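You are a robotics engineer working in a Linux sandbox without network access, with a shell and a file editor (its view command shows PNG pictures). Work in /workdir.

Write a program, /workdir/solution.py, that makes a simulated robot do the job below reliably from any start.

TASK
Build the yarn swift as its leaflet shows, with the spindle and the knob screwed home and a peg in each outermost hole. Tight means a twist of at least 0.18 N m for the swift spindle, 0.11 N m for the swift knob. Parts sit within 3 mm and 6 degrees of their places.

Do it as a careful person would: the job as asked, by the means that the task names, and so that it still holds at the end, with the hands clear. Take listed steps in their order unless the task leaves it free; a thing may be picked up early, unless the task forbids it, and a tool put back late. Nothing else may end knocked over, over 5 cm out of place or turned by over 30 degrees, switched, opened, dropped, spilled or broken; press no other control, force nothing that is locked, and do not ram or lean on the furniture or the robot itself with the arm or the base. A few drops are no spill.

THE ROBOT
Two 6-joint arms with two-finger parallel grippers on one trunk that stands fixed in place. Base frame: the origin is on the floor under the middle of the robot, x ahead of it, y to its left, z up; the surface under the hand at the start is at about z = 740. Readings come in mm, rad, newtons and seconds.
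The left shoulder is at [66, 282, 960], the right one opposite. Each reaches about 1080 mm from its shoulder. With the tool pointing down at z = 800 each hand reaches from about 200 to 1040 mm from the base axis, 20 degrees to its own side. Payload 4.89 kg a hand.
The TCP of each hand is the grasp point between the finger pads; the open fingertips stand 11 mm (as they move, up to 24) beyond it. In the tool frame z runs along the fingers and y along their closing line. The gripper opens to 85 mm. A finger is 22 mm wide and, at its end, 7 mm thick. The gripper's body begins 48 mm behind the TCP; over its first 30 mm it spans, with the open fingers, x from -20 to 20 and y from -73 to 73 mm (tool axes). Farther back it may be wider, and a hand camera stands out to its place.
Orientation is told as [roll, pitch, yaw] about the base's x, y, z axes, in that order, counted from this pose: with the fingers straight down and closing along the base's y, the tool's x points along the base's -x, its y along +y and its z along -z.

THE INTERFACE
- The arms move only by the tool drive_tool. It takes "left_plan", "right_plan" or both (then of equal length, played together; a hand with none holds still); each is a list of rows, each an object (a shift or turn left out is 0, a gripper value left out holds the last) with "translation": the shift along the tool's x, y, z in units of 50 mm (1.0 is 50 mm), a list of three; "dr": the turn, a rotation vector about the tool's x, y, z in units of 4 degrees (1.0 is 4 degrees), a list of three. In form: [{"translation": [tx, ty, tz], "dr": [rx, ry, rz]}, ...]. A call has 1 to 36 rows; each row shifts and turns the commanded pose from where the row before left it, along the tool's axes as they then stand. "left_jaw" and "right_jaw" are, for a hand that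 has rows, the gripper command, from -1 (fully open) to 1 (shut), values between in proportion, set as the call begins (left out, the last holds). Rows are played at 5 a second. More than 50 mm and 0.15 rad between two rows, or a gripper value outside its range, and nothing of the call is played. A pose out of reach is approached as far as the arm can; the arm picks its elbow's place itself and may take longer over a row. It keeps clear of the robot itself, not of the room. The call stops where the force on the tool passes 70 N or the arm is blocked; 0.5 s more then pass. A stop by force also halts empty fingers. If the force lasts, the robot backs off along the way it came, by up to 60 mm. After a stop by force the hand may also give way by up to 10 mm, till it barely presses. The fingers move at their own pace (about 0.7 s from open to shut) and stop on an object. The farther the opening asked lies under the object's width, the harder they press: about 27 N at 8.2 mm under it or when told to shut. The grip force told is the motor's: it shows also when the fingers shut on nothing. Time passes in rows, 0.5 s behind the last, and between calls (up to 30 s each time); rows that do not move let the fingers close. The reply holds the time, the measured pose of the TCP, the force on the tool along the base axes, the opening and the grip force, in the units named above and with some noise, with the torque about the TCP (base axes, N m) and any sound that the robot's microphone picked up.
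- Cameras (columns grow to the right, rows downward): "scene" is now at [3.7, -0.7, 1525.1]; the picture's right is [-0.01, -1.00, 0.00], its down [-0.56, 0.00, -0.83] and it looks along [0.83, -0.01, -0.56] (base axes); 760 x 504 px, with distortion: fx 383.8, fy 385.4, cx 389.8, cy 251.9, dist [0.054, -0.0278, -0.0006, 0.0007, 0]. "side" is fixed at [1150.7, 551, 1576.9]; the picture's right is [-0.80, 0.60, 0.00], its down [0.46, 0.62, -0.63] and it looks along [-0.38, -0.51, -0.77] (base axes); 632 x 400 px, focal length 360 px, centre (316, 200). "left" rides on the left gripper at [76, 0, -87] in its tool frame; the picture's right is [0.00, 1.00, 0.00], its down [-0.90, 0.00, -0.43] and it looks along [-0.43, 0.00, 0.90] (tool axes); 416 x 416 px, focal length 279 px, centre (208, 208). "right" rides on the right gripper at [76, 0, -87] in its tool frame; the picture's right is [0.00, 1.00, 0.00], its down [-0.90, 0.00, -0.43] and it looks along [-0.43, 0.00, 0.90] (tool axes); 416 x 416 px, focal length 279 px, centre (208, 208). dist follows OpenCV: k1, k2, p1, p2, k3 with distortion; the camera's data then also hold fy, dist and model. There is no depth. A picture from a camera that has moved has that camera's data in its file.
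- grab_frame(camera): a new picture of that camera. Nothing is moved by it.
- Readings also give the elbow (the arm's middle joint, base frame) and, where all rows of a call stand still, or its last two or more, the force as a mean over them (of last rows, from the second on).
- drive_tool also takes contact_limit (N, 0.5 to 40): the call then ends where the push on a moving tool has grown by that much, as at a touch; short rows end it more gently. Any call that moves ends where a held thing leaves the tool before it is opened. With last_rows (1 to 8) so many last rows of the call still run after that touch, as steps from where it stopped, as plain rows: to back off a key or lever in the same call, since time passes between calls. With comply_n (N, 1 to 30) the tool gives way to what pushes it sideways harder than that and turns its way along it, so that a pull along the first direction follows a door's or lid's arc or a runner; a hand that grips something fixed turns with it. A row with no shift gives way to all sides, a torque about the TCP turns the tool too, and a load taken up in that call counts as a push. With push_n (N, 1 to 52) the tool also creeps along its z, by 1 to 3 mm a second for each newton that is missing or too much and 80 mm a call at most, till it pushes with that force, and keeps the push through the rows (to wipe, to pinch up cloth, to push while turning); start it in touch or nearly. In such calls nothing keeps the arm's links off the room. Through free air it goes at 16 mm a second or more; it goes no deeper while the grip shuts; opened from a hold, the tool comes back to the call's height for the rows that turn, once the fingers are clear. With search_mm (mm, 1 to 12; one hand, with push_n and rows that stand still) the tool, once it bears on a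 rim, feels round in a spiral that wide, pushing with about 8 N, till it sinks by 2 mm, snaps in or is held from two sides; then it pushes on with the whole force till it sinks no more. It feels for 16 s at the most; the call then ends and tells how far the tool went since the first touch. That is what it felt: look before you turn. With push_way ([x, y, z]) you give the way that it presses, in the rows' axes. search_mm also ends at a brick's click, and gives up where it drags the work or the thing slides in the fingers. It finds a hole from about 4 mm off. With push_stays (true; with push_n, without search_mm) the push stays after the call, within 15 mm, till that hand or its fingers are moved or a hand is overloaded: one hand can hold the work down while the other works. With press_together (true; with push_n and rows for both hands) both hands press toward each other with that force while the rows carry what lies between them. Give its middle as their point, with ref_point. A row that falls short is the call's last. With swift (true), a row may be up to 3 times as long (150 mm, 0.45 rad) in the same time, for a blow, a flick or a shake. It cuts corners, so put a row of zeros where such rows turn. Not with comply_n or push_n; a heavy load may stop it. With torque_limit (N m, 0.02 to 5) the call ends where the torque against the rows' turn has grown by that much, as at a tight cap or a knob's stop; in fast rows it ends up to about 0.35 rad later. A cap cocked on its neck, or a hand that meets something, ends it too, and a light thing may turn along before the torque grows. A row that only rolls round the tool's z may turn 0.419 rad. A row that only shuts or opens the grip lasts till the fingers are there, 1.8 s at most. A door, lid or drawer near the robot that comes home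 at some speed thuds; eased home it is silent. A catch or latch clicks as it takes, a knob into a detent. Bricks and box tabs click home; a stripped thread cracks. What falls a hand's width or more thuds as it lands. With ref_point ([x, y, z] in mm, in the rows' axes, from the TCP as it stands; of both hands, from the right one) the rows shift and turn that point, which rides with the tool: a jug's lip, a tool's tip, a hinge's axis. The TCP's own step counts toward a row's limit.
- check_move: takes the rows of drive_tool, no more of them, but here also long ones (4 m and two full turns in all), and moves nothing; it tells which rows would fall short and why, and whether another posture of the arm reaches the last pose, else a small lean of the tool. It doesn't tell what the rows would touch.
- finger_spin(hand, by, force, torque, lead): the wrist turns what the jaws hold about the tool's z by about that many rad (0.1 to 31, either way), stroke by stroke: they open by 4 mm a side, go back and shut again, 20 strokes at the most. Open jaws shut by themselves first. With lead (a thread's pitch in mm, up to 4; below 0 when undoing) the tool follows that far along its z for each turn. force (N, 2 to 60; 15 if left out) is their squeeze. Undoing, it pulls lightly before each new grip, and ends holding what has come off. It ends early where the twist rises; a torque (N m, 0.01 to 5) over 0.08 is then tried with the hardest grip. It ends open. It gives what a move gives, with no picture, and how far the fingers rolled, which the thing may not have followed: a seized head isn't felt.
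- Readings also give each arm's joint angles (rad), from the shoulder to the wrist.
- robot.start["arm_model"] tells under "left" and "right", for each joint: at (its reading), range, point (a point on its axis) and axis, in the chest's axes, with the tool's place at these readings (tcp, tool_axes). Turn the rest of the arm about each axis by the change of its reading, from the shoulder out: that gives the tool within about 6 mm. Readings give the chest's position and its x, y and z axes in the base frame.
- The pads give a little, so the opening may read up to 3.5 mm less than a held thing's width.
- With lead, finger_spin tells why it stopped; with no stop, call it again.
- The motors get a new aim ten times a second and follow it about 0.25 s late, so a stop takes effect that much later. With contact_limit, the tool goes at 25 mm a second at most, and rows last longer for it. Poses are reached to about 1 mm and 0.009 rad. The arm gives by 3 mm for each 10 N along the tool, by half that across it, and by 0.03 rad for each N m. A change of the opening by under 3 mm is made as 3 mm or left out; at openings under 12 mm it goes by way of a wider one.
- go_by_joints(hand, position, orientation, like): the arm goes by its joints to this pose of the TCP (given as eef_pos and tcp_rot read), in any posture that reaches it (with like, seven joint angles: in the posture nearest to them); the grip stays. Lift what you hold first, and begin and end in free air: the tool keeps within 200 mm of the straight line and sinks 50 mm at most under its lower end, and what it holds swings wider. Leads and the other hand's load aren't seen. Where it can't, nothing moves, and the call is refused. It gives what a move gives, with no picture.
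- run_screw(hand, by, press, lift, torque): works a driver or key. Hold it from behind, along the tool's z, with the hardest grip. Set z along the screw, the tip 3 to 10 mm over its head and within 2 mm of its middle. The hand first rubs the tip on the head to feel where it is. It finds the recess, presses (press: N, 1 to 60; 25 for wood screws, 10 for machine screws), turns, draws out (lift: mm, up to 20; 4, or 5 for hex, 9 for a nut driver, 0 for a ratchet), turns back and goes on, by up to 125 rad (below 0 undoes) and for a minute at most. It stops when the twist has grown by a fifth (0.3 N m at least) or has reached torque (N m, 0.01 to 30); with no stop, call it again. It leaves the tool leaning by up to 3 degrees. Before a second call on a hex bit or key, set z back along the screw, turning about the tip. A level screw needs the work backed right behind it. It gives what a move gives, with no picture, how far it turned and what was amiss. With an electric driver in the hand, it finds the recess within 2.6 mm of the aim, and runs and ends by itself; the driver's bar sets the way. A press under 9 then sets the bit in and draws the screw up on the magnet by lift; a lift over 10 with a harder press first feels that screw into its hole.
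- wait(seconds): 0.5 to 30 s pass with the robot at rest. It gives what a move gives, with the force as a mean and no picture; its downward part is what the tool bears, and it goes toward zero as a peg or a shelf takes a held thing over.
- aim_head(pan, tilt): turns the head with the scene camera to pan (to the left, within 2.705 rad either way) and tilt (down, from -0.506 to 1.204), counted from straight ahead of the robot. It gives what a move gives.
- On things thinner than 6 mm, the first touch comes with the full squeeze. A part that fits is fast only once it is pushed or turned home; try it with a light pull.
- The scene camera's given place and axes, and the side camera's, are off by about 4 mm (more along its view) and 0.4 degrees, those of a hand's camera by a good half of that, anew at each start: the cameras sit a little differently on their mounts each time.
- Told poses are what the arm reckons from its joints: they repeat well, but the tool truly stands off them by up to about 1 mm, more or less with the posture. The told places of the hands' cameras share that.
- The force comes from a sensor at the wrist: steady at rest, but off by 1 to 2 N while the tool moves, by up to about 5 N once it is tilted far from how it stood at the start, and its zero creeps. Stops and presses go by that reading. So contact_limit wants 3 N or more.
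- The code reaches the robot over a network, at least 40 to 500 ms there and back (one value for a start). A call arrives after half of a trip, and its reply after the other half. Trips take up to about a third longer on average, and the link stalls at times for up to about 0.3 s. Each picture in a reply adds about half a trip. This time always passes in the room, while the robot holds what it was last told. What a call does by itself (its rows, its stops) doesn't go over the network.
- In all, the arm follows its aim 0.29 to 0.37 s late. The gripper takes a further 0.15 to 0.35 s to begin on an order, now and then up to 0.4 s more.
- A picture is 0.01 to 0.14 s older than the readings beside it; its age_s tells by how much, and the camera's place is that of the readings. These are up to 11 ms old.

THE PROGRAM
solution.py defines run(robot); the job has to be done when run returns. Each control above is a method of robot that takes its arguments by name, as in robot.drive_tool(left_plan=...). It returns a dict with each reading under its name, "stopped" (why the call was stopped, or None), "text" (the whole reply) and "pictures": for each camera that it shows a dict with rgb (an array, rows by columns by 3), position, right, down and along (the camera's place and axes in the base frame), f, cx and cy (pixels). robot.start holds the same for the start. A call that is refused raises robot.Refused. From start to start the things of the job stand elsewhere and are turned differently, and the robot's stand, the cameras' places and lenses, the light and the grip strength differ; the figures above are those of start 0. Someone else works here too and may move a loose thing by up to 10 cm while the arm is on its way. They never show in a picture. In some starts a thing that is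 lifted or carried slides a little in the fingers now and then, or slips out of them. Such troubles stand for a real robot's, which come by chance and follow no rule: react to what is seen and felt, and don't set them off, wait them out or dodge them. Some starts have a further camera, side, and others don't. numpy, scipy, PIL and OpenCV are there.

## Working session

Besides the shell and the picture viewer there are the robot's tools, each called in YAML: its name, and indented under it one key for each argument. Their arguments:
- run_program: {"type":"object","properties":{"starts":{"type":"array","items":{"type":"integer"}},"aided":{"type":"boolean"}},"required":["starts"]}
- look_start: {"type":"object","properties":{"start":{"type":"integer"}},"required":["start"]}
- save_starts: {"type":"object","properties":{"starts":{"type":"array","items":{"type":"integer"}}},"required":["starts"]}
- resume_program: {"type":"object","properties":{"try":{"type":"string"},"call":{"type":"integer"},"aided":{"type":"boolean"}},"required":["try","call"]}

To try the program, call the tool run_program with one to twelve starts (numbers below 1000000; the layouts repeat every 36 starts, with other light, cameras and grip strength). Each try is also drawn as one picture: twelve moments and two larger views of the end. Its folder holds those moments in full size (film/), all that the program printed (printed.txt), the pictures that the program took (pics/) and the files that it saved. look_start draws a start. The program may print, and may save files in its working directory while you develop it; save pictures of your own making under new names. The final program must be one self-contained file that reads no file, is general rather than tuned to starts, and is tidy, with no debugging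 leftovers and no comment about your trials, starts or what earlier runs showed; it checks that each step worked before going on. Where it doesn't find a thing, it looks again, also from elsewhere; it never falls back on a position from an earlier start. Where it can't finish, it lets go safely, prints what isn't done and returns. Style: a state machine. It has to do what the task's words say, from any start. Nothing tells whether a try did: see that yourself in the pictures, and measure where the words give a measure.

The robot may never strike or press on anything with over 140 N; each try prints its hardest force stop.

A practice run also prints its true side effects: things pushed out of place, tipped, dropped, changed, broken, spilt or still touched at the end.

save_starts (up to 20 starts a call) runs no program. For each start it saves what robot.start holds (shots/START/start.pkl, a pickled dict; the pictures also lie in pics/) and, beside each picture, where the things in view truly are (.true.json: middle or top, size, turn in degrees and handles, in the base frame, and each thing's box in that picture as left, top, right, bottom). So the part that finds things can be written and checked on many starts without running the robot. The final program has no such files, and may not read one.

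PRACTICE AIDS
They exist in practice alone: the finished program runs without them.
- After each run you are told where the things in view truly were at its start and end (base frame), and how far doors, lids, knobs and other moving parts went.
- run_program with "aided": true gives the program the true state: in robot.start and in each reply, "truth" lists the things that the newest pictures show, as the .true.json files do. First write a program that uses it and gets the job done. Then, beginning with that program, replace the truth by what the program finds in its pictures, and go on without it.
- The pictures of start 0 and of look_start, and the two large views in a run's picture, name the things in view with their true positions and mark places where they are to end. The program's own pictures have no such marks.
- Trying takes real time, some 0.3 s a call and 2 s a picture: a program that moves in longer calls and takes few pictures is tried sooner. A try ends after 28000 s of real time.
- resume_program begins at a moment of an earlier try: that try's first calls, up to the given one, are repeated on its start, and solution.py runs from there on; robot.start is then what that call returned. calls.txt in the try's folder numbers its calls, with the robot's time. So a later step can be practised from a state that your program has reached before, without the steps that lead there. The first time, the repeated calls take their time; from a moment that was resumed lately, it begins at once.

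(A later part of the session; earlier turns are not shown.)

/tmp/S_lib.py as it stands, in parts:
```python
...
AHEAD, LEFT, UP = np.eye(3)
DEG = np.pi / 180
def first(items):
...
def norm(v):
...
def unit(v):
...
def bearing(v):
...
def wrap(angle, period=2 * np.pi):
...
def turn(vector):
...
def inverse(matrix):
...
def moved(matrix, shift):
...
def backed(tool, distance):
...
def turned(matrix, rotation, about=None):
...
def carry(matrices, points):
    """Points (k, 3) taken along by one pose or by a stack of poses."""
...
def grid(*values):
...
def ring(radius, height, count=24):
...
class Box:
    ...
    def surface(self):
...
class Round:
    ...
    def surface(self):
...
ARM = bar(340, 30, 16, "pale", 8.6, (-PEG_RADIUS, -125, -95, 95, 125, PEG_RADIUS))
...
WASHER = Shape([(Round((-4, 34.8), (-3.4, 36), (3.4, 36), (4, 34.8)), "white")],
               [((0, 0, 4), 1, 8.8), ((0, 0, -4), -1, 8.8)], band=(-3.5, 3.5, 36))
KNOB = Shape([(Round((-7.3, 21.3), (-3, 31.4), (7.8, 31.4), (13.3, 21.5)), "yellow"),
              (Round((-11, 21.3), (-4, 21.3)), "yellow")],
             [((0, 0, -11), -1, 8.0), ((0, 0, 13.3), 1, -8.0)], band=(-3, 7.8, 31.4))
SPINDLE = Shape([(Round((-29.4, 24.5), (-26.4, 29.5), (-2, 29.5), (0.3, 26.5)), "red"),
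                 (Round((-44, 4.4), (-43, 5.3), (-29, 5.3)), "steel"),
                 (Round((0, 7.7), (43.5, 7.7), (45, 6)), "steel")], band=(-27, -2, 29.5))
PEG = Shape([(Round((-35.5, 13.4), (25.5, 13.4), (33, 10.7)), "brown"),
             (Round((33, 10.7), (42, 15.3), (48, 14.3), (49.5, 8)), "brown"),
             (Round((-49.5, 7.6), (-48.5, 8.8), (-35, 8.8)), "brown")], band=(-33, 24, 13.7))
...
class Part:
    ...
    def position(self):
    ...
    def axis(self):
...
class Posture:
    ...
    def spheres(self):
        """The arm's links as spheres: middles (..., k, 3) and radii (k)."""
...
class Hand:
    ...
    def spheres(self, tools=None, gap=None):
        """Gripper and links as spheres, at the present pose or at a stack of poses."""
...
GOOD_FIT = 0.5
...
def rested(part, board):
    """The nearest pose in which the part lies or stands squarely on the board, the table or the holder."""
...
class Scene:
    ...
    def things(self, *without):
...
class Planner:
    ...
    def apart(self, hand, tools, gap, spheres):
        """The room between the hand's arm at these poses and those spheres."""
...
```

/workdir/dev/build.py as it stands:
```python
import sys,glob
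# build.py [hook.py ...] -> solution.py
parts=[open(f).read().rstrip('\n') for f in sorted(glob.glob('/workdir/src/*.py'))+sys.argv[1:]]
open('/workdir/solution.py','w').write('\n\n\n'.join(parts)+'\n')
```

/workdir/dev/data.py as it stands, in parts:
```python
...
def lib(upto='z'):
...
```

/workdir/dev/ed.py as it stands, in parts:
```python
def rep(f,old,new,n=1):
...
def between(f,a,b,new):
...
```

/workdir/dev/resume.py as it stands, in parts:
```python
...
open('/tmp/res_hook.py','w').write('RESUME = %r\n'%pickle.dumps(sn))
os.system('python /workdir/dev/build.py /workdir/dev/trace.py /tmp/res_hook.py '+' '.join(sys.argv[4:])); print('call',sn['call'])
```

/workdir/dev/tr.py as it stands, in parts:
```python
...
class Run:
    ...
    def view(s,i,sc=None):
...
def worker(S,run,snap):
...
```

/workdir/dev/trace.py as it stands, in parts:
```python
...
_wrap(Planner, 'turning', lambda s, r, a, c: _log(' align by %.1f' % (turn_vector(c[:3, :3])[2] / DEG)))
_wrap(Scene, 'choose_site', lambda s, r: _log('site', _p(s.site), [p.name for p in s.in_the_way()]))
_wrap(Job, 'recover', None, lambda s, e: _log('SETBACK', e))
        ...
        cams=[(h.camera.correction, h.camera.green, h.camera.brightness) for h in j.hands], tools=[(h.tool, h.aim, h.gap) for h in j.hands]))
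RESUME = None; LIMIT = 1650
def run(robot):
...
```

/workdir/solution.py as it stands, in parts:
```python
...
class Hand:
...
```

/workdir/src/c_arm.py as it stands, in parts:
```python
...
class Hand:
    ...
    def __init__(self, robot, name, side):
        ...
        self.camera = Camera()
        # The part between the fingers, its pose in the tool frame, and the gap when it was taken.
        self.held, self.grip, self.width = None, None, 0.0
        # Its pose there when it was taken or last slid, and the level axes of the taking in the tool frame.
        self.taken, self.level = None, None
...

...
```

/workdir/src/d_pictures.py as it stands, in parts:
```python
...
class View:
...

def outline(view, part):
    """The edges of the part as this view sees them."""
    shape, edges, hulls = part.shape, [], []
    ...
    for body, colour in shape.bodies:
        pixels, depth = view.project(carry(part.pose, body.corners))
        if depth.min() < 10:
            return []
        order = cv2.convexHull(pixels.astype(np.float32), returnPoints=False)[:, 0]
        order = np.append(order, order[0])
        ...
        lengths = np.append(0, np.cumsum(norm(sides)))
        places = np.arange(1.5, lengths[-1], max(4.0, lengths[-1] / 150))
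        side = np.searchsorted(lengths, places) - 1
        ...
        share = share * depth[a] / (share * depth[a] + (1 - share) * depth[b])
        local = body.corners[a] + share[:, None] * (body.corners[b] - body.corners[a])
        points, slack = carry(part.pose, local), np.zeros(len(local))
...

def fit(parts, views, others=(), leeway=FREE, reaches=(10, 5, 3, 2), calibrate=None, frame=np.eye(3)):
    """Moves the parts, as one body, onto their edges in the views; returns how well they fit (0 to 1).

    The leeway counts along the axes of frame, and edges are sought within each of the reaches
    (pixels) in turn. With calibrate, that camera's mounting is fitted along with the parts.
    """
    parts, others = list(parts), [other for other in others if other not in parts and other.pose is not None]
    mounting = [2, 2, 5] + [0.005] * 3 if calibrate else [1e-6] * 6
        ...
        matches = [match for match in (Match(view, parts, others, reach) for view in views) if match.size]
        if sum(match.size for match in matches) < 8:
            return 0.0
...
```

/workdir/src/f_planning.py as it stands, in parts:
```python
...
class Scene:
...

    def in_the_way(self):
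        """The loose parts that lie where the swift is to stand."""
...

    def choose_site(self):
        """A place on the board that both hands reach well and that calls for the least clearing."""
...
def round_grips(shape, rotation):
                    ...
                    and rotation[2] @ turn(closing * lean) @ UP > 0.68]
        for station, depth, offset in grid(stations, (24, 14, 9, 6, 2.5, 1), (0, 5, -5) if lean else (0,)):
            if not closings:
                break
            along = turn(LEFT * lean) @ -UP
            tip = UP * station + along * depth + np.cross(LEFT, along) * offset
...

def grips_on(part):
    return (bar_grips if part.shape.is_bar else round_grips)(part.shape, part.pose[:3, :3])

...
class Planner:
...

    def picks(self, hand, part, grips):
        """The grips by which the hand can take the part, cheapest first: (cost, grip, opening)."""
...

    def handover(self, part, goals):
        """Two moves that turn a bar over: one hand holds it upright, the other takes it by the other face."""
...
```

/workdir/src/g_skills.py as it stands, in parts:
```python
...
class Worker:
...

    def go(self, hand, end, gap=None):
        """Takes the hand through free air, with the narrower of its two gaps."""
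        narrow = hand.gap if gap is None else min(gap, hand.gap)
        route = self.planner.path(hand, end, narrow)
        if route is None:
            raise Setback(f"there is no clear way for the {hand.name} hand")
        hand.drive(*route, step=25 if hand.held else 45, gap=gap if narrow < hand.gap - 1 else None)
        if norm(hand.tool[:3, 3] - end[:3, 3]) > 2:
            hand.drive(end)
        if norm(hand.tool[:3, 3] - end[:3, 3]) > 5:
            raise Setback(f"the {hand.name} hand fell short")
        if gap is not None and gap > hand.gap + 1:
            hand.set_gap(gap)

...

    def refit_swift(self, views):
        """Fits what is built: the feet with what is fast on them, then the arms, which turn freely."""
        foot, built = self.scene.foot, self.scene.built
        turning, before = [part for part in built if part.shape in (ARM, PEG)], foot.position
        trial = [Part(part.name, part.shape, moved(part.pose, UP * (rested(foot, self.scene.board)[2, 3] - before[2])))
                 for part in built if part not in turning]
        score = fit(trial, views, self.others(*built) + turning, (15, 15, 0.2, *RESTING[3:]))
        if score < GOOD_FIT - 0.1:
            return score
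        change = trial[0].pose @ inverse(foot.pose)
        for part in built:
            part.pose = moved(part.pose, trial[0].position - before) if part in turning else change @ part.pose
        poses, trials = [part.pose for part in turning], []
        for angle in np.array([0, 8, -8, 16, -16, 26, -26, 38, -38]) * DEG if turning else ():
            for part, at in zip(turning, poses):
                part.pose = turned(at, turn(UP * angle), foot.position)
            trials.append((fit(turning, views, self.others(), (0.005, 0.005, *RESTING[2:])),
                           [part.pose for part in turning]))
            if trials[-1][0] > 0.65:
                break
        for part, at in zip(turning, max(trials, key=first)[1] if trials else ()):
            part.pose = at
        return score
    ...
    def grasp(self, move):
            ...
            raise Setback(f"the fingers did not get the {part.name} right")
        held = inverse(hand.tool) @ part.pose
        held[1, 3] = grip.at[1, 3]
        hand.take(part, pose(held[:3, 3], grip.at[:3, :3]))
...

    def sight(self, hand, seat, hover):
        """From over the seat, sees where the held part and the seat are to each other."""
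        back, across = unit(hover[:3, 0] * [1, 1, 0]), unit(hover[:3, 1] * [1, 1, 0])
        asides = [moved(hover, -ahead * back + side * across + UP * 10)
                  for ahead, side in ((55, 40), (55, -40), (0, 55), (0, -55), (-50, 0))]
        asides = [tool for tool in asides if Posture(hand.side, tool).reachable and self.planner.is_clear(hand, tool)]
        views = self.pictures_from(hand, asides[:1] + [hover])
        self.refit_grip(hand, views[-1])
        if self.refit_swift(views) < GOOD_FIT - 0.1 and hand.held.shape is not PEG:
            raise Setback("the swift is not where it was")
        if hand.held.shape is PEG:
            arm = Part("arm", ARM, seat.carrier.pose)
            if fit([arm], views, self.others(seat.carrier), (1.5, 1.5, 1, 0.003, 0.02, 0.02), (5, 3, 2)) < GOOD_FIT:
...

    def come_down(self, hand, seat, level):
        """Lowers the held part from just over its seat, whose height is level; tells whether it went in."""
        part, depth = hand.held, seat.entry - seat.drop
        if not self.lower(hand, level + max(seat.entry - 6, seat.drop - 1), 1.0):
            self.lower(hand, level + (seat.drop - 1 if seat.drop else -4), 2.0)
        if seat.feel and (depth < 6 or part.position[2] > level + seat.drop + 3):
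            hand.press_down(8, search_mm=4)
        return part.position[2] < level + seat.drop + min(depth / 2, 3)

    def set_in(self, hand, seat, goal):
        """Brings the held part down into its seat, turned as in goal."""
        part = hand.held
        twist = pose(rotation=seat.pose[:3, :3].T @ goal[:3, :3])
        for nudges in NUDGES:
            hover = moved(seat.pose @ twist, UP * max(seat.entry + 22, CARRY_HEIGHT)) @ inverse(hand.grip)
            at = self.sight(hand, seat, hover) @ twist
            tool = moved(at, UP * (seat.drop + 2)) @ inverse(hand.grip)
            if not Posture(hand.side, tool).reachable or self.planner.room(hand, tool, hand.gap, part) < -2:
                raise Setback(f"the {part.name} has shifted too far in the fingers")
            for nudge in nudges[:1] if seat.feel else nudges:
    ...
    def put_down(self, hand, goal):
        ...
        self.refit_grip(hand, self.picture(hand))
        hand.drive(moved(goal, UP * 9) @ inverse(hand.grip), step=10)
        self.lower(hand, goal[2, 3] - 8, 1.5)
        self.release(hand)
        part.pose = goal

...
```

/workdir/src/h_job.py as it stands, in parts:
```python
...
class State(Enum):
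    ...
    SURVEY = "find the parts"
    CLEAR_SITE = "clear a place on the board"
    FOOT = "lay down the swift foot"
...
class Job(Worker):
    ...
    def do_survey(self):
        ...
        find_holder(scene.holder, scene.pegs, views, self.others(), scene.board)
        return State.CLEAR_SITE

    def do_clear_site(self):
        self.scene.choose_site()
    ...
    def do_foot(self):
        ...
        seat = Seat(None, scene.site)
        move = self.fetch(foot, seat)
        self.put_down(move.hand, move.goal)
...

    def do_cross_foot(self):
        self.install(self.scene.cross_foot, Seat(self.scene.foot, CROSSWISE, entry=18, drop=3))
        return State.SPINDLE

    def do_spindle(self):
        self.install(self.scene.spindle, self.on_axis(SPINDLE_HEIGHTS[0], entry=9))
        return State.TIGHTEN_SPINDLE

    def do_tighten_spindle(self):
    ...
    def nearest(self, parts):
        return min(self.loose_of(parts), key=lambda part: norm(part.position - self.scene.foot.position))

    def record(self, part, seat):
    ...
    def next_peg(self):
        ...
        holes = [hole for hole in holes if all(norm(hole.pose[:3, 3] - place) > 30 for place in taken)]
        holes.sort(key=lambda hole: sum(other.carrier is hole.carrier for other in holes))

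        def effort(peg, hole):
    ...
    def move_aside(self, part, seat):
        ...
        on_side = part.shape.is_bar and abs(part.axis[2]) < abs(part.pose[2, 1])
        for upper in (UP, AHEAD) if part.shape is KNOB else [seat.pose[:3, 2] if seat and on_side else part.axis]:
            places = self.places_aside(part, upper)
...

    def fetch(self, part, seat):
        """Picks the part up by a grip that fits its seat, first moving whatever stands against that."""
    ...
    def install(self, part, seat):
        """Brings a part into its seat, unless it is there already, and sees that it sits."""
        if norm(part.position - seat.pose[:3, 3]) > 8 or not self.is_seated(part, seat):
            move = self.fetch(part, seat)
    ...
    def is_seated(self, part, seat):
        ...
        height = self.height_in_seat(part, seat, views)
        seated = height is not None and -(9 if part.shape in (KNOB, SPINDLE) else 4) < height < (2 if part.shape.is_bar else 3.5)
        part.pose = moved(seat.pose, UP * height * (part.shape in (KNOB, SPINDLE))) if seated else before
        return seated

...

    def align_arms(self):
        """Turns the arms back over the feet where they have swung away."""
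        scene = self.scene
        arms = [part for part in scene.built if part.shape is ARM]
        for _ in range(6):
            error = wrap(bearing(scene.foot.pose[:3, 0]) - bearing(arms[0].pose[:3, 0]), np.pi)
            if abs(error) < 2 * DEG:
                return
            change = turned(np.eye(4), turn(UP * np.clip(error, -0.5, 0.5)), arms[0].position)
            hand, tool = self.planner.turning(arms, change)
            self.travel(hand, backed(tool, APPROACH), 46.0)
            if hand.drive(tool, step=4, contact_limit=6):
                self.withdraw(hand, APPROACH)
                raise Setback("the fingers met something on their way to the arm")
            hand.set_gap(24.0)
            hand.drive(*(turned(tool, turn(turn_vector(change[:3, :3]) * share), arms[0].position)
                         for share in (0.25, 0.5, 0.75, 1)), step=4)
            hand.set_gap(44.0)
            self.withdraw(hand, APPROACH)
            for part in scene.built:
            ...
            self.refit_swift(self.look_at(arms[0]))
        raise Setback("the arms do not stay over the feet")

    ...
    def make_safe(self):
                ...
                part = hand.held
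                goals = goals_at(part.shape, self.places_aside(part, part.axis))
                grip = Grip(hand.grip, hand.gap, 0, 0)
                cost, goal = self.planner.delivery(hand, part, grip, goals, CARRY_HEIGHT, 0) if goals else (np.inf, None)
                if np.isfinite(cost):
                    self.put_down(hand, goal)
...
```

```bash
cd /workdir && cp -r src /tmp/src_021 && python - <<'E'
import sys; sys.path.insert(0,'dev')
from ed import *
# --- outline: cut bodies that reach behind the camera
rep('src/d_pictures.py','''def outline(view, part):
''','''def corners_in_front(view, part, body):
    """The body's corners in the part's frame; what reaches behind the camera is cut off."""
    depth = view.project(carry(part.pose, body.corners))[1] - 30
    front, back = np.flatnonzero(depth > 0), np.flatnonzero(depth <= 0)
    cuts = [body.corners[i] + (body.corners[j] - body.corners[i]) * depth[i] / (depth[i] - depth[j])
            for i in front for j in back]
    return np.vstack([body.corners[front], *cuts])


def outline(view, part):
''')
rep('src/d_pictures.py','''        pixels, depth = view.project(carry(part.pose, body.corners))
        if depth.min() < 10:
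            return []
''','''        corners = corners_in_front(view, part, body)
        if not len(corners):
            continue
        pixels, depth = view.project(carry(part.pose, corners))
''')
rep('src/d_pictures.py','max(4.0, lengths[-1] / 150))','np.clip(lengths[-1] / 150, 4, 7))')
rep('src/d_pictures.py','local = body.corners[a] + share[:, None] * (body.corners[b] - body.corners[a])','local = corners[a] + share[:, None] * (corners[b] - corners[a])')
# --- planning
rep('src/f_planning.py','''        for station, depth, offset in grid(stations, (24, 14, 9, 6, 2.5, 1), (0, 5, -5) if lean else (0,)):
            if not closings:
                break
''','''        offsets = (0,) if not lean else (0, 5, -5, 8, -8) if shape is WASHER else (0, 5, -5)
        for station, depth, offset in grid(stations, (24, 14, 9, 6, 2.5, 1, 0), offsets) if closings else ():
''')
rep('src/f_planning.py','''def grips_on(part):
''','''def end_grips(part):
    """The grips on the end faces of a lying spindle, knob or washer, for where its band is blocked."""
    if part.shape not in (SPINDLE, KNOB, WASHER) or abs(part.axis[2]) > 0.3:
        return []
    heights = np.concatenate([body.corners[:, 2] for body, colour in part.shape.bodies if colour != "steel"])
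    middle, upper = UP * (heights.min() + heights.max()) / 2, unit(part.pose[2, :3] * [1, 1, 0])
    return [grip_at(middle + (5.5 if part.shape is SPINDLE else -3) * outward, -outward, way * UP,
                    np.ptp(heights), 1 + abs(lean), lean)
            for lean in np.array([0, 15, -15, 30, -30]) * DEG for outward in [turn(UP * lean) @ upper]
            for way in (1, -1)]


def grips_on(part):
''')
between('src/f_planning.py','    def picks(self','    def handover(','''    def picks(self, hand, part, grips, onward):
        """The grips by which the hand can take the part, cheapest first with their onward costs.

        Yields (least cost in all, cost of the pick, grip, opening).
        """
        tools = np.array([part.pose @ inverse(grip.at) for grip in grips])
        costs = Posture(hand.side, tools).strain() + [grip.cost for grip in grips] + self.staleness(hand, tools)
        least = costs + onward
        order = [i for i in np.argsort(least) if np.isfinite(least[i])]
        for start in range(0, len(order), 40):
            batch, width = order[start:start + 40], grips[0].width
            cramps = np.array([self.cramp(hand, tools[batch], width + extra, width, part) + penalty
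                               for extra, penalty in ((16, 0), (8, 0.5))])
            for i, cramp in zip(batch, cramps.T):
                if np.isfinite(cramp.min()):
                    yield least[i], costs[i] + cramp.min(), grips[i], width + (16, 8)[cramp.argmin()]

    @staticmethod
    def goal_costs(hand, part, grip, goals, rise):
        """The tool poses for a part that is held by this grip at the goals, and what each costs the arm."""
        tools = np.array([goal for goal, _ in goals]) @ inverse(grip.at)
        costs = Posture(hand.side, tools).strain() + [cost for _, cost in goals]
        costs += 3 * np.abs(tools[:, 2, 1]) * (not part.shape.is_bar)
        costs[~Posture(hand.side, moved(tools, UP * rise)).reachable | (tools[:, 2, 2] > -0.66)] = np.inf
        return tools, costs

    def delivery(self, hand, part, grip, goals, rise, roll):
        """The cheapest of the goals (pose, cost) for a part that is held by this grip: (cost, pose)."""
        tools, costs = self.goal_costs(hand, part, grip, goals, rise)
        costs += 0.15 * np.abs(Posture(hand.side, tools).roll - roll)
        order = [i for i in np.argsort(costs)[:24] if np.isfinite(costs[i])]
        if not order:
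            return np.inf, None
        above = np.stack([moved(tools[order], UP * height) for height in np.arange(10, rise + 10, 12)], 1)
        costs = costs[order] + self.cramp(hand, tools[order], grip.width + 10, grip.width, part)
        costs[self.room(hand, above, grip.width, part).min(-1) < 2] = np.inf
        return costs.min(), goals[order[costs.argmin()]][0]

    def move(self, part, goals, rise, grips, hands=None):
        """The best way to bring a part by one of the grips down onto one of the goals from this height, or None."""
        best = Move(None, part, None, 0, None, np.inf)
        kinds = [tuple(grip.at[:3, 2:].round(2).flat) for grip in grips]  # alike but for a turn about the part's axis
        for hand in (hands or self.hands) if grips and goals else []:
            onward = {kind: self.goal_costs(hand, part, grip, goals, rise)[1].min()
                      for kind, grip in dict(zip(kinds, grips)).items()}
            picks = self.picks(hand, part, grips, [onward[kind] for kind in kinds])
            for least, cost, grip, opening in itertools.islice(picks, 50):
                if least >= best.cost:
                    break
                roll = Posture(hand.side, part.pose @ inverse(grip.at)).roll
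                rest, goal = self.delivery(hand, part, grip, goals, rise, roll)
                if cost + rest < best.cost:
                    best = Move(hand, part, grip, opening, goal, cost + rest)
        return best if best.hand else None

''')
between('src/f_planning.py','    def in_the_way(self)','    def choose_site(','''    def room_for_swift(self, part):
        site = self.foot.pose if self.built else self.site
        return self.room_at_site(site, part.shape, carry(part.pose, part.shape.surface))

    def in_the_way(self, but):
        """The loose parts that lie where the swift is to stand, and a knob that lies so that it could roll off."""
        parts = [part for part in self.loose() if part is not but and not self.in_holder(part)
                 and (self.room_for_swift(part) < 0 or part is self.knob and abs(part.axis[2]) < 0.5)]
        return sorted(parts, key=lambda part: part is not self.knob)

''')
# --- skills
between('src/g_skills.py','    def refit_swift(self','        poses, trials = [part.pose for part in turning], []','''    def refit_swift(self, views):
        """Fits what is built: the feet with what is fast on them, then the arms, which turn freely."""
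        foot, built = self.scene.foot, self.scene.built
        turning = [part for part in built if part.shape in (ARM, PEG)]
        fast, fits = [part for part in built if part not in turning], []
        level = UP * (rested(foot, self.scene.board)[2, 3] - foot.position[2])
        for shift, angle, reaches, doubt in ((2, 0.02, (5, 3, 2), 0.0), (15, 0.4, (16, 10, 5, 3, 2), 0.08)):
            trial = [Part(part.name, part.shape, moved(part.pose, level)) for part in fast]
            leeway = (shift, shift, 0.2, *RESTING[3:5], angle)
            fits.append((fit(trial, views, self.others(*built) + turning, leeway, reaches) - doubt, trial))
            if fits[-1][0] > 0.75:
                break
        score, trial = max(fits, key=first)
        if score > GOOD_FIT - 0.1:
            for part in turning:
                part.pose = moved(part.pose, trial[0].position - foot.position)
            for part, fitted in zip(fast, trial):
                part.pose = fitted.pose
''')
rep('src/g_skills.py','''        for part, at in zip(turning, max(trials, key=first)[1] if trials else ()):
''','''        for part, at in zip(turning, max(trials + [(GOOD_FIT - 0.1, poses)], key=first)[1]):
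''')
between('src/g_skills.py','    def sight(self','        self.refit_grip(hand, views[-1])','''    def sight(self, hand, seat, hover):
        """From over the seat and from beside it, sees where the held part and the seat are to each other."""
        mouth = seat.pose[:3, 3] + UP * (seat.entry + hand.held.shape.surface[:, 2].min())

        def off_view(tool):
            x, y, z = carry(inverse(tool @ CAMERA_MOUNT), mouth[None])[0]
            return abs(abs(x / z) - 0.22) + abs(y / z + 0.3)

        asides = sorted((moved(hover, shift) for shift in ring(62, 10, 12)), key=off_view)
        asides = (tool for tool in asides if Posture(hand.side, tool).reachable and self.planner.is_clear(hand, tool))
        views = self.pictures_from(hand, [*itertools.islice(asides, 1), hover])
''')
between('src/g_skills.py','    def come_down(self','    def set_in(','''    def come_down(self, hand, seat, level):
        """Lowers the held part from just over its seat, whose height is level; tells whether it went in.

        A bar that has reached the chamfers of its notch slides home when it is let go.
        """
        part, bottom = hand.held, level + (seat.drop - 1 if seat.drop else -4)
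        home = level + seat.drop + min((seat.entry - seat.drop) / 2, 3)
        if not self.lower(hand, level + max(seat.entry - 6, seat.drop - 1), 1.0):
            self.lower(hand, bottom, 2.0)
        if seat.feel and part.position[2] > home:
            touch = part.position[2]
            hand.press_down(8, rows=6)
            if home < part.position[2] < touch - 3:
                self.lower(hand, bottom, 2.0)
        if seat.feel and part.position[2] > home:
            hand.press_down(8, search_mm=4)
        return part.position[2] < (level + part.shape.size[2] / 2 + 1.5 if part.shape.is_bar else home)

''')
rep('src/g_skills.py','''        hand.drive(moved(goal, UP * 9) @ inverse(hand.grip), step=10)
        self.lower(hand, goal[2, 3] - 8, 1.5)
        self.release(hand)
''','''        into_holder = self.scene.in_holder(Part(part.name, part.shape, goal))
        for nudge in np.vstack(NUDGES) if into_holder else NUDGES[0]:
            self.aim_at(hand, moved(goal, UP * (19 if into_holder else 9) + nudge))
            self.lower(hand, goal[2, 3] - 8, 1.5)
            if not into_holder or part.position[2] < goal[2, 3] + 5:
                break
            hand.drive(moved(hand.aim, UP * 7), step=8)
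        self.release(hand)
''')
rep('src/g_skills.py','''        held = inverse(hand.tool) @ part.pose
''','''        held, hand.origin = inverse(hand.tool) @ part.pose, part.pose
''')
rep('src/c_arm.py','''        # The part between the fingers, its pose in the tool frame, and the gap when it was taken.
        self.held, self.grip, self.width = None, None, 0.0
''','''        # The part between the fingers, its pose in the tool frame, the gap when it was taken, and where it lay.
        self.held, self.grip, self.width, self.origin = None, None, 0.0, None
''')
# --- job
between('src/h_job.py','    def do_clear_site(self','        move = self.fetch(foot, seat)','''    def do_choose_site(self):
        self.scene.choose_site()
        return State.FOOT

    def do_foot(self):
        scene, foot = self.scene, self.scene.foot
        self.clear_site(foot)
        seat = Seat(None, scene.site)
''')
rep('src/h_job.py','CLEAR_SITE = "clear a place on the board"','CHOOSE_SITE = "choose a place on the board"')
rep('src/h_job.py','return State.CLEAR_SITE','return State.CHOOSE_SITE')
rep('src/h_job.py','''    def do_cross_foot(self):
''','''    def do_cross_foot(self):
        scene = self.scene
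        if norm(scene.foot.position - scene.site[:3, 3]) > 25:
            scene.built.clear()
            self.survey()
            return State.CHOOSE_SITE
        self.clear_site(scene.cross_foot)
''')
rep('src/h_job.py','self.install(self.scene.cross_foot, Seat(self.scene.foot, CROSSWISE','self.install(scene.cross_foot, Seat(scene.foot, CROSSWISE')
rep('src/h_job.py','''        return min(self.loose_of(parts), key=lambda part: norm(part.position - self.scene.foot.position))
''','''        """Of these, the loose part that the growing swift would hem in first."""
        return min(self.loose_of(parts), key=self.scene.room_for_swift)

    def clear_site(self, but):
        for _ in range(8):
            if not self.scene.in_the_way(but):
                return
            part = self.scene.in_the_way(but)[0]
            self.locate(part)
            self.put_aside(part)
        raise Setback("the place for the swift does not come clear")
''')
rep('src/h_job.py','''        holes.sort(key=lambda hole: sum(other.carrier is hole.carrier for other in holes))
''','''        for peg, hole in itertools.product(pegs, holes):
            if norm(peg.position - hole.pose[:3, 3]) < 20:
                return peg, hole
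        holes = sorted(holes, key=lambda hole: sum(other.carrier is hole.carrier for other in holes))
''')
between('src/h_job.py','        for upper in (UP, AHEAD) if part.shape is KNOB','    def fetch(','''        uppers = (UP, AHEAD) if part.shape is KNOB else [seat.pose[:3, 2] if seat and on_side else part.axis]
        for upper in uppers:
            places = self.places_aside(part, upper)
            if seat and not on_side:
                places = [(at, cost + self.way_on(part, at, seat)) for at, cost in places]
            for grips in (grips_on(part), end_grips(part)):
                move = self.planner.move(part, goals_at(part.shape, places), CARRY_HEIGHT, grips)
                if move:
                    return move
        return None

    def put_aside(self, part, seat=None, depth=0):
        """Puts the part aside, or else moves what keeps the fingers from it: the arms or a loose part."""
        hindrance, room = self.planner.hindrance(part)
        move = self.move_aside(part, seat) if room > -1 or depth else None
        if move:
            self.pick(move)
            self.put_down(move.hand, move.goal)
        elif self.swing_arms_from(part):
            return
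        elif room > 35 or depth > 1:
            raise Setback(f"the fingers cannot get at the {part.name}")
        else:
            self.locate(hindrance)
            self.put_aside(hindrance, None, depth + 1)

''')
rep('src/h_job.py','norm(part.position - seat.pose[:3, 3]) > 8 or','norm(part.position - seat.pose[:3, 3]) > 12 or')
rep('src/h_job.py','''        seated = height is not None and -(9 if part.shape in (KNOB, SPINDLE) else 4) < height < (2 if part.shape.is_bar else 3.5)
        part.pose = moved(seat.pose, UP * height * (part.shape in (KNOB, SPINDLE))) if seated else before
''','''        threaded = part.shape in (KNOB, SPINDLE)
        seated = height is not None and (-9 if threaded else -4) < height < (2 if part.shape.is_bar else 3.5)
        part.pose = moved(seat.pose, UP * height * threaded) if seated else before
''')
between('src/h_job.py','    def align_arms(self','            change = turned(np.eye(4)','''    def align_arms(self):
        """Turns the arms back over the feet where they have swung away."""
        self.turn_arms(bearing(self.scene.foot.pose[:3, 0]), np.pi, 2 * DEG)

    def swing_arms_from(self, part):
        """Turns the arms so that a part near them lies midway between two; tells whether that was needed."""
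        offset = part.position - self.scene.foot.position
        near = norm(offset) < 280 and any(arm in self.scene.built for arm in self.scene.arms)
        return near and self.turn_arms(bearing(offset) + np.pi / 4, np.pi / 2, 10 * DEG)

    def turn_arms(self, goal, period, tolerance):
        """Turns the built arms to a bearing, give or take a period; tells whether they had to be turned."""
        scene = self.scene
        arms = [part for part in scene.built if part.shape is ARM]
        for attempt in range(6):
            error = wrap(goal - bearing(arms[0].pose[:3, 0]), period)
            if abs(error) < tolerance:
                return attempt > 0
''')
rep('src/h_job.py','raise Setback("the arms do not stay over the feet")','raise Setback("the arms do not stay where they are turned")')
between('src/h_job.py','                goals = goals_at(part.shape, self.places_aside(part, part.axis))','                if np.isfinite(cost):','''                goals = goals_at(part.shape, self.places_aside(part, part.axis) + [(hand.origin, 4.0)])
                cost, goal = self.planner.delivery(hand, part, Grip(hand.grip, hand.gap, 0, 0), goals, CARRY_HEIGHT, 0)
''')
rep('dev/trace.py',"[p.name for p in s.in_the_way()]","[p.name for p in s.in_the_way(s.foot)]")
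E
cat > dev/t_plan3.py <<'E'
import sys,time; sys.path.insert(0,'/workdir/dev')
from data import *; from tr import *
S=lib(); np.set_printoptions(precision=1,suppress=True,linewidth=170)
globals().update({k:v for k,v in S.__dict__.items() if not k.startswith('__')})
def show(m): return m and f'{m.hand.name} lean{m.grip.lean/DEG:.0f} c{m.cost:.1f} w{m.grip.width:.0f} grip{m.grip.at[:3,3]} goal{m.goal[:3,3]} ax{m.goal[:3,2]}'
def load(name,state,k):
    r=Run(S,name); sn=[s for s in r.snaps if s['state']==state][k]; return worker(S,r,sn)
def test(name,state,k,getps):
    j=load(name,state,k); sc=j.scene
    part,seat=getps(j); part.pose=rested(part,sc.board)
    for _ in range(3):
        t=time.time(); m=j.direct_move(part,seat); print(name,part.name,part.position,'direct',show(m),'%.0fs'%(time.time()-t))
        if m and m.cost<6: break
        m=j.move_aside(part,seat); print('   aside',show(m),'%.0fs'%(time.time()-t))
        if not m: break
        part.pose=m.goal
    return j,m
if __name__=='__main__':
    test('021_start10','SPINDLE',1,lambda j:(j.scene.spindle,j.on_axis(44.5,9)))
    test('021_start27','LOWER_WASHER',1,lambda j:(max(j.scene.washers,key=lambda w:w.position[0]),j.on_axis(43,44)))
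    test('021_start2','UPPER_WASHER',1,lambda j:(j.nearest(j.scene.washers),j.on_axis(67,20)))
    test('021_start19','PEGS',1,lambda j:j.next_peg())
    test('021_start1','PEGS',-1,lambda j:(max(j.loose_of(j.scene.pegs),key=lambda w:w.position[0]),j.next_peg()[1]))
    j,m=test('021_start3','PEGS',2,lambda j:j.next_peg())
    for h in j.hands: h.tool=h.aim=j.rest_pose(h); h.gap=85
    print(j.planner.path(m.hand,backed(m.part.pose@inverse(m.grip.at),APPROACH),m.opening))
E
time python dev/t_plan3.py
```

```text
021_start10 spindle [ 896.2 -356.8  763.7] direct None 1s
   aside right lean0 c5.4 w30 grip[-0.  14.5 29.7] goal[ 705.  -165.2  763.8] ax[0. 1. 0.] 30s
021_start10 spindle [ 705.  -165.2  763.8] direct right lean-45 c2.6 w30 grip[-10.3   0.    8. ] goal[712.2  45.2 802.2] ax[0. 0. 1.] 1s
021_start27 washer [984.4  33.2 753. ] direct left lean-30 c3.5 w36 grip[ 8.   0.  22.5] goal[787.  142.2 801. ] ax[-0. -0.  1.] 2s
021_start2 washer [966.  206.1 753. ] direct None 5s
   aside None 39s
021_start19 peg [ 882.2 -214.5  806.5] direct right lean-30 c1.9 w14 grip[ 6.   0.  21.2] goal[893.9  83.5 856.5] ax[-0. -0.  1.] 2s
021_start1 peg [971.7  15.9 747.6] direct None 0s
   aside None 35s
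021_start3 peg [ 738.3 -249.1  806.5] direct right lean-15 c1.2 w14 grip[ 3.1  0.  27.4] goal[826.4 112.8 856.5] ax[-0.  0.  1.] 1s
[array([[  -0.9,   -0.3,    0.3,  723.1],
       [  -0.2,    1. ,    0.1, -253.2],
       [  -0.3,    0. ,   -1. ,  877.2],
       [   0. ,    0. ,    0. ,    1. ]])]
real	1m48.699s
user	1m47.412s
sys	0m1.198s
```

```bash
cd /workdir && cat > /tmp/t4.py <<'E'
import sys; sys.path.insert(0,'/workdir/dev')
from t_plan3 import *
j=load('021_start3','PEGS',2); sc=j.scene; part,seat=j.next_peg(); r=Run(S,'021_start3'); part.pose=r.v[110]['poses'][sc.parts.index(part)] if r.v[110]['poses'][sc.parts.index(part)] is not None else part.pose
for h in j.hands: h.tool=h.aim=j.rest_pose(h); h.gap=85
h=j.hands[0]
grips=[g for g in grips_on(part) if abs(g.lean/DEG+30)<1]
m=j.planner.move(part,seat.goals(PEG),39,grips,[h]); print(show(m))
end=backed(part.pose@inverse(m.grip.at),45); print(end, Posture(1,end).stretch, Posture(1,end).roll/DEG)
print(j.planner.path(h,end,30), j.planner.room(h,end,30), j.planner.apart(h,end[None],30,j.hands[1].spheres()))
bad=0
for least,cost,g,o in itertools.islice(j.planner.picks(h,part,grips_on(part),0),0,400,10):
    end=backed(part.pose@inverse(g.at),45); p=j.planner.path(h,end,o)
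    if p is None: print('none',g.lean/DEG,round(cost,1),end[:3,2],Posture(1,end).stretch.round(),(Posture(1,end).roll/DEG).round(),j.planner.room(h,end,o).round(),j.planner.apart(h,end[None],o,j.hands[1].spheres()))
E
python /tmp/t4.py
```

```text
left lean-30 c1.4 w14 grip[ 6.   0.  21.2] goal[826.4 112.8 856.5] ax[-0.  0.  1.]
[[  -0.6    0.7    0.4  718.2]
 [   0.6    0.7   -0.4 -229.1]
 [  -0.5   -0.    -0.9  866.8]
 [   0.     0.     0.     1. ]] 708.4034494087377 -8.73295137313447
[array([[  -0.6,    0.7,    0.4,  718.2],
       [   0.6,    0.7,   -0.4, -229.1],
       [  -0.5,   -0. ,   -0.9,  866.8],
       [   0. ,    0. ,    0. ,    1. ]])] 8.843411868696172 [100.]
```

```bash
cd /workdir && cat > /tmp/t4.py <<'E'
import sys; sys.path.insert(0,'/workdir/dev')
from t_plan3 import *
j=load('021_start3','PEGS',2); sc=j.scene; part,seat=j.next_peg(); r=Run(S,'021_start3'); print([r.v[i]['cam'] for i in range(104,112)]); part.pose=r.v[110]['poses'][sc.parts.index(part)]
print([h.aim[:3,3] for h in j.hands]); h=j.hands[0]; o=j.hands[1]; o.tool=o.aim=j.rest_pose(o); o.gap=85
if r.v[109]['cam']=='left': h.tool=h.aim=r.v[109]['tool']
print(h.aim,h.gap)
n=0
for least,cost,g,op in itertools.islice(j.planner.picks(h,part,grips_on(part),0),0,150):
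    end=backed(part.pose@inverse(g.at),45); p=j.planner.path(h,end,op)
    if p is None: print('none',g.lean/DEG,round(cost,1),end[:3,2],Posture(1,end).stretch.round(),(Posture(1,end).roll/DEG).round(),j.planner.room(h,end,op).round(),j.planner.apart(h,end[None],op,o.spheres()))
E
python /tmp/t4.py | head -20; sed -n 420,426p runs/021_start3/calls.txt
```

```text
['right', 'right', 'right', 'right', 'right', 'right', 'left', 'left']
[array([ 481.8,  399.5, 1020.4]), array([ 820.7, -121. ,  965.9])]
[[  -1.     0.    -0.   481.8]
 [   0.     1.     0.   399.5]
 [   0.     0.    -1.  1020.4]
 [   0.     0.     0.     1. ]] 0.0
420 1299.2 s drive_tool
421 1299.7 s grab_frame
422 1304.4 s drive_tool
423 1304.9 s grab_frame
424 1309.5 s drive_tool
425 1312.8 s drive_tool
426 1315.0 s drive_tool
```

```bash
cd /workdir && python - <<'E'
import sys; sys.path.insert(0,'dev')
from ed import *
between('src/g_skills.py','    def go(self','        if norm(hand.tool[:3, 3] - end[:3, 3]) > 2:','''    def go(self, hand, end, gap=None):
        """Takes the hand through free air. The fingers open on the way if there is room, else at its end."""
        gap = hand.gap if gap is None else gap
        opens_late = gap > hand.gap + 1 and self.planner.room(hand, hand.tool, gap) < 12
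        for on_the_way in [hand.gap] if opens_late else [gap, min(gap, hand.gap)]:
            route = self.planner.path(hand, end, on_the_way)
            if route:
                break
        else:
            raise Setback(f"there is no clear way for the {hand.name} hand")
        hand.drive(*route, step=25 if hand.held else 45, gap=on_the_way if abs(on_the_way - hand.gap) > 1 else None)
''')
rep('src/g_skills.py','        if gap is not None and gap > hand.gap + 1:\n','        if gap > on_the_way + 1:\n')
E
grep -n "def go" -A22 src/g_skills.py; cat > /tmp/t5.py <<'E'
import sys; sys.path.insert(0,'/workdir/dev')
from t_plan3 import *
# refits on recorded peg views
for name,idx in (('021_start0',(93,94)),('021_start1',(93,94)),('021_start19',(118,119)),('021_start3',(132,133,134))):
    r=Run(S,name); j=load(name,'PEGS',0); j.scene=sc=r.scene(idx[0]); V=[r.view(i,sc) for i in idx]
    for h in j.hands: h.held=V[0].hand.held if h is j.hands[0] else None
    if name=='021_start3':
        good=r.scene(100)
        for p,q in zip(sc.built,good.built): p.pose=q.pose
    t=time.time(); s=j.refit_swift(V); T=r.v[idx[-1]]['truth']
    print(name,'%.2f'%s,sc.foot.position,bearing(sc.foot.pose[:3,0])/DEG,bearing(sc.built[4].pose[:3,0])/DEG,[(t['centre'],t['yaw']) for t in T if t['name'] in('swift arm','swift foot')],'%.1fs'%(time.time()-t))
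    for a in sc.built[4:6]:
        arm=Part('a',ARM,a.pose); print('   arm %.2f'%fit([arm],V,j.others(a),(1.5,1.5,1,.003,.02,.02),(5,3,2)),arm.position-a.position)
E
python /tmp/t5.py
```

```text
25:    def goals(self, shape):
26-        return goals_at(shape, [(moved(self.pose, UP * self.drop), 0.0)])
27-
28-
29-class Worker:
30-    def __init__(self, robot):
31-        self.robot, self.scene = robot, Scene()
32-        self.hands = [Hand(robot, "left", 1), Hand(robot, "right", -1)]
33-        self.planner = Planner(self.scene, self.hands)
34-        self.pressing = None  # the hand that holds the feet down
35-
36-    # Moving
37-
38-    @staticmethod
39-    def rest_pose(hand):
40-        return pose((480, 400 * hand.side, 1020), TOOL_DOWN)
41-
42-    def is_parked(self, hand):
43-        return norm(hand.tool[:3, 3] - self.rest_pose(hand)[:3, 3]) < 10
44-
45-    def park(self, hand):
46-        if not self.is_parked(hand):
47-            self.go(hand, self.rest_pose(hand))
--
49:    def go(self, hand, end, gap=None):
50-        """Takes the hand through free air. The fingers open on the way if there is room, else at its end."""
51-        gap = hand.gap if gap is None else gap
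52-        opens_late = gap > hand.gap + 1 and self.planner.room(hand, hand.tool, gap) < 12
53-        for on_the_way in [hand.gap] if opens_late else [gap, min(gap, hand.gap)]:
54-            route = self.planner.path(hand, end, on_the_way)
55-            if route:
56-                break
57-        else:
58-            raise Setback(f"there is no clear way for the {hand.name} hand")
59-        hand.drive(*route, step=25 if hand.held else 45, gap=on_the_way if abs(on_the_way - hand.gap) > 1 else None)
60-        if norm(hand.tool[:3, 3] - end[:3, 3]) > 2:
61-            hand.drive(end)
62-        if norm(hand.tool[:3, 3] - end[:3, 3]) > 5:
63-            raise Setback(f"the {hand.name} hand fell short")
64-        if gap > on_the_way + 1:
65-            hand.set_gap(gap)
66-
67-    def travel(self, hand, end, gap=None):
68-        other = self.planner.other(hand)
69-        if other is not self.pressing and not other.held:
70-            self.park(other)
71-        self.go(hand, end, gap)
021_start0 0.61 [714.2  76.2 758. ] 132.93937548253865 132.70248778862998 [([709.0, 82.0, 758.0], -47.0), ([709.0, 82.0, 813.0], -47.0), ([709.0, 82.0, 813.0], 43.0)] 0.6s
   arm 0.00 [0. 0. 0.]
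   arm 0.27 [ 1.  -1.2  0.2]
021_start1 0.00 [738.5  63.5 758.1] -15.357037007395524 -15.312816084625757 [([740.0, 63.0, 758.0], 165.0), ([741.0, 63.0, 813.0], -16.0), ([741.0, 63.0, 813.0], -106.0)] 0.1s
   arm 0.88 [ 0.8  0.5 -0. ]
   arm 0.00 [0. 0. 0.]
021_start19 0.00 [739.2  91.8 758. ] 85.80448869625523 86.58042974402663 [([738.0, 92.0, 758.0], -94.0), ([739.0, 92.0, 813.0], -93.0), ([738.0, 92.0, 813.0], -3.0)] 0.1s
   arm 0.00 [0. 0. 0.]
   arm 0.94 [-0.4 -0.3  0.7]
021_start3 0.88 [710.2  10.6 758. ] 42.848547488456 41.568840100660815 [([710.0, 11.0, 758.0], 42.0), ([710.0, 11.0, 813.0], 41.0), ([710.0, 11.0, 813.0], -49.0)] 0.4s
   arm 0.83 [ 0.1 -0.2 -0.3]
   arm 0.85 [-0.1 -0.  -0.1]
```

```bash
cd /workdir && python - <<'E'
import sys; sys.path.insert(0,'dev')
from ed import *
rep('src/d_pictures.py','calibrate=None, frame=np.eye(3)):','calibrate=None, frame=np.eye(3), least=8):')
rep('src/d_pictures.py','''    (pixels) in turn. With calibrate, that camera's mounting is fitted along with the parts.
''','''    (pixels) in turn. With calibrate, that camera's mounting is fitted along with the parts.
    A fit that rests on fewer than least edge points counts for nothing.
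''')
rep('src/d_pictures.py','for match in matches) < 8:','for match in matches) < least:')
rep('src/g_skills.py','''        for shift, angle, reaches, doubt in ((2, 0.02, (5, 3, 2), 0.0), (15, 0.4, (16, 10, 5, 3, 2), 0.08)):
            trial = [Part(part.name, part.shape, moved(part.pose, level)) for part in fast]
            leeway = (shift, shift, 0.2, *RESTING[3:5], angle)
            fits.append((fit(trial, views, self.others(*built) + turning, leeway, reaches) - doubt, trial))
''','''        for shift, reaches, least, doubt in ((2, (5, 3, 2), 40, 0.0), (15, (16, 10, 5, 3, 2), 80, 0.08)):
            trial = [Part(part.name, part.shape, moved(part.pose, level)) for part in fast]
            leeway = (shift, shift, 0.2, *RESTING[3:5], shift / 60)
            score = fit(trial, views, self.others(*built) + turning, leeway, reaches, least=least)
            fits.append((score - doubt, trial))
''')
E
python /tmp/t5.py; cat > /tmp/t6.py <<'E'
import sys; sys.path.insert(0,'/workdir/dev')
from t_plan3 import *
# number of foot points in all sight views
for s in (0,1,3,5,13,16,19,29):
    r=Run(S,'021_start%d'%s); out=[]
    for i,v in enumerate(r.v):
        if v['held'] is not None and r.v[i-1]['held'] is not None and v['built'] and v['state']!='PEGS' and r.v[i+1]['held'] is None:
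            sc=r.scene(i); fast=[p for p in sc.built if p.shape not in(ARM,PEG)]; V=[r.view(k,sc) for k in (i-1,i)]
            out.append('%s%s'%(v['state'][:7],[Match(w,fast,[p for p in sc.things(sc.leaflet,sc.board) if p not in fast and p is not w.hand.held],3).size for w in V]))
    print(s,' '.join(out))
E
python /tmp/t6.py
```

```text
021_start0 0.00 [709.4  82.6 758. ] 132.7675333942521 132.44174090024217 [([709.0, 82.0, 758.0], -47.0), ([709.0, 82.0, 813.0], -47.0), ([709.0, 82.0, 813.0], 43.0)] 0.1s
   arm 0.00 [0. 0. 0.]
   arm 0.96 [-0.4 -0.8 -0.1]
021_start1 0.00 [738.5  63.5 758.1] -15.357037007395524 -15.312816084625757 [([740.0, 63.0, 758.0], 165.0), ([741.0, 63.0, 813.0], -16.0), ([741.0, 63.0, 813.0], -106.0)] 0.1s
   arm 0.88 [ 0.8  0.5 -0. ]
   arm 0.00 [0. 0. 0.]
021_start19 0.00 [739.2  91.8 758. ] 85.80448869625523 86.58042974402663 [([738.0, 92.0, 758.0], -94.0), ([739.0, 92.0, 813.0], -93.0), ([738.0, 92.0, 813.0], -3.0)] 0.1s
   arm 0.00 [0. 0. 0.]
   arm 0.94 [-0.4 -0.3  0.7]
021_start3 0.88 [710.2  10.6 758. ] 42.85021932586378 41.56855253569587 [([710.0, 11.0, 758.0], 42.0), ([710.0, 11.0, 813.0], 41.0), ([710.0, 11.0, 813.0], -49.0)] 0.4s
   arm 0.83 [ 0.1 -0.2 -0.3]
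   arm 0.85 [-0.1 -0.  -0.1]
0 CROSS_F[149, 104] SPINDLE[211, 290] LOWER_W[264, 305] LOWER_A[212, 158] UPPER_A[94, 72] UPPER_W[105, 142] KNOB[134, 165]
1 CROSS_F[146, 105] SPINDLE[314, 188] LOWER_W[258, 332] LOWER_A[218, 162] UPPER_A[94, 71] UPPER_W[108, 120] KNOB[144, 164]
3 CROSS_F[89, 150] SPINDLE[163, 303] LOWER_W[255, 330] LOWER_A[210, 163] UPPER_A[118, 106] UPPER_W[108, 118] KNOB[138, 182]
5 CROSS_F[145, 103] SPINDLE[202, 298] LOWER_W[256, 339] LOWER_A[207, 155] UPPER_A[123, 102] UPPER_W[110, 132] KNOB[113, 161]
13 CROSS_F[151, 106] SPINDLE[178, 291] LOWER_W[236, 341] LOWER_A[210, 159] UPPER_A[95, 70] UPPER_W[95, 141] KNOB[137, 179]
16 CROSS_F[179, 0] CROSS_F[149, 105] SPINDLE[159, 280] LOWER_W[291, 322] LOWER_A[208, 161] UPPER_A[93, 73] UPPER_W[51, 134] KNOB[144, 187]
19 CROSS_F[148, 102] SPINDLE[280, 191] LOWER_W[266, 352] LOWER_A[206, 160] UPPER_A[96, 71] UPPER_W[81, 119] KNOB[145, 165]
29 CROSS_F[183, 0] CROSS_F[186, 0] CROSS_F[89, 148] SPINDLE[271, 183] LOWER_W[259, 354] LOWER_A[241, 171] UPPER_A[122, 102] UPPER_W[106, 142] KNOB[137, 185]
```

```bash
cd /workdir && sed -i 's/LIMIT = 1650/LIMIT = 1850/' dev/trace.py && python dev/build.py dev/trace.py && python -c "
import ast,builtins,sys
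src=open('solution.py').read(); t=ast.parse(src)
import importlib.util
sp=importlib.util.spec_from_file_location('s','solution.py'); m=importlib.util.module_from_spec(sp); sys.modules['s']=m; sp.loader.exec_module(m)
names={n.id for n in ast.walk(t) if isinstance(n,ast.Name) and isinstance(n.ctx,ast.Load)}
bound={n.id for n in ast.walk(t) if isinstance(n,ast.Name) and isinstance(n.ctx,ast.Store)}|{a.arg for n in ast.walk(t) if isinstance(n,ast.arguments) for a in n.args+[x for x in (n.vararg,n.kwarg) if x]}|{n.name for n in ast.walk(t) if isinstance(n,(ast.FunctionDef,ast.ClassDef,ast.ExceptHandler))}
print([n for n in names if n not in bound and not hasattr(m,n) and not hasattr(builtins,n)])
"
```

```text
[]
```

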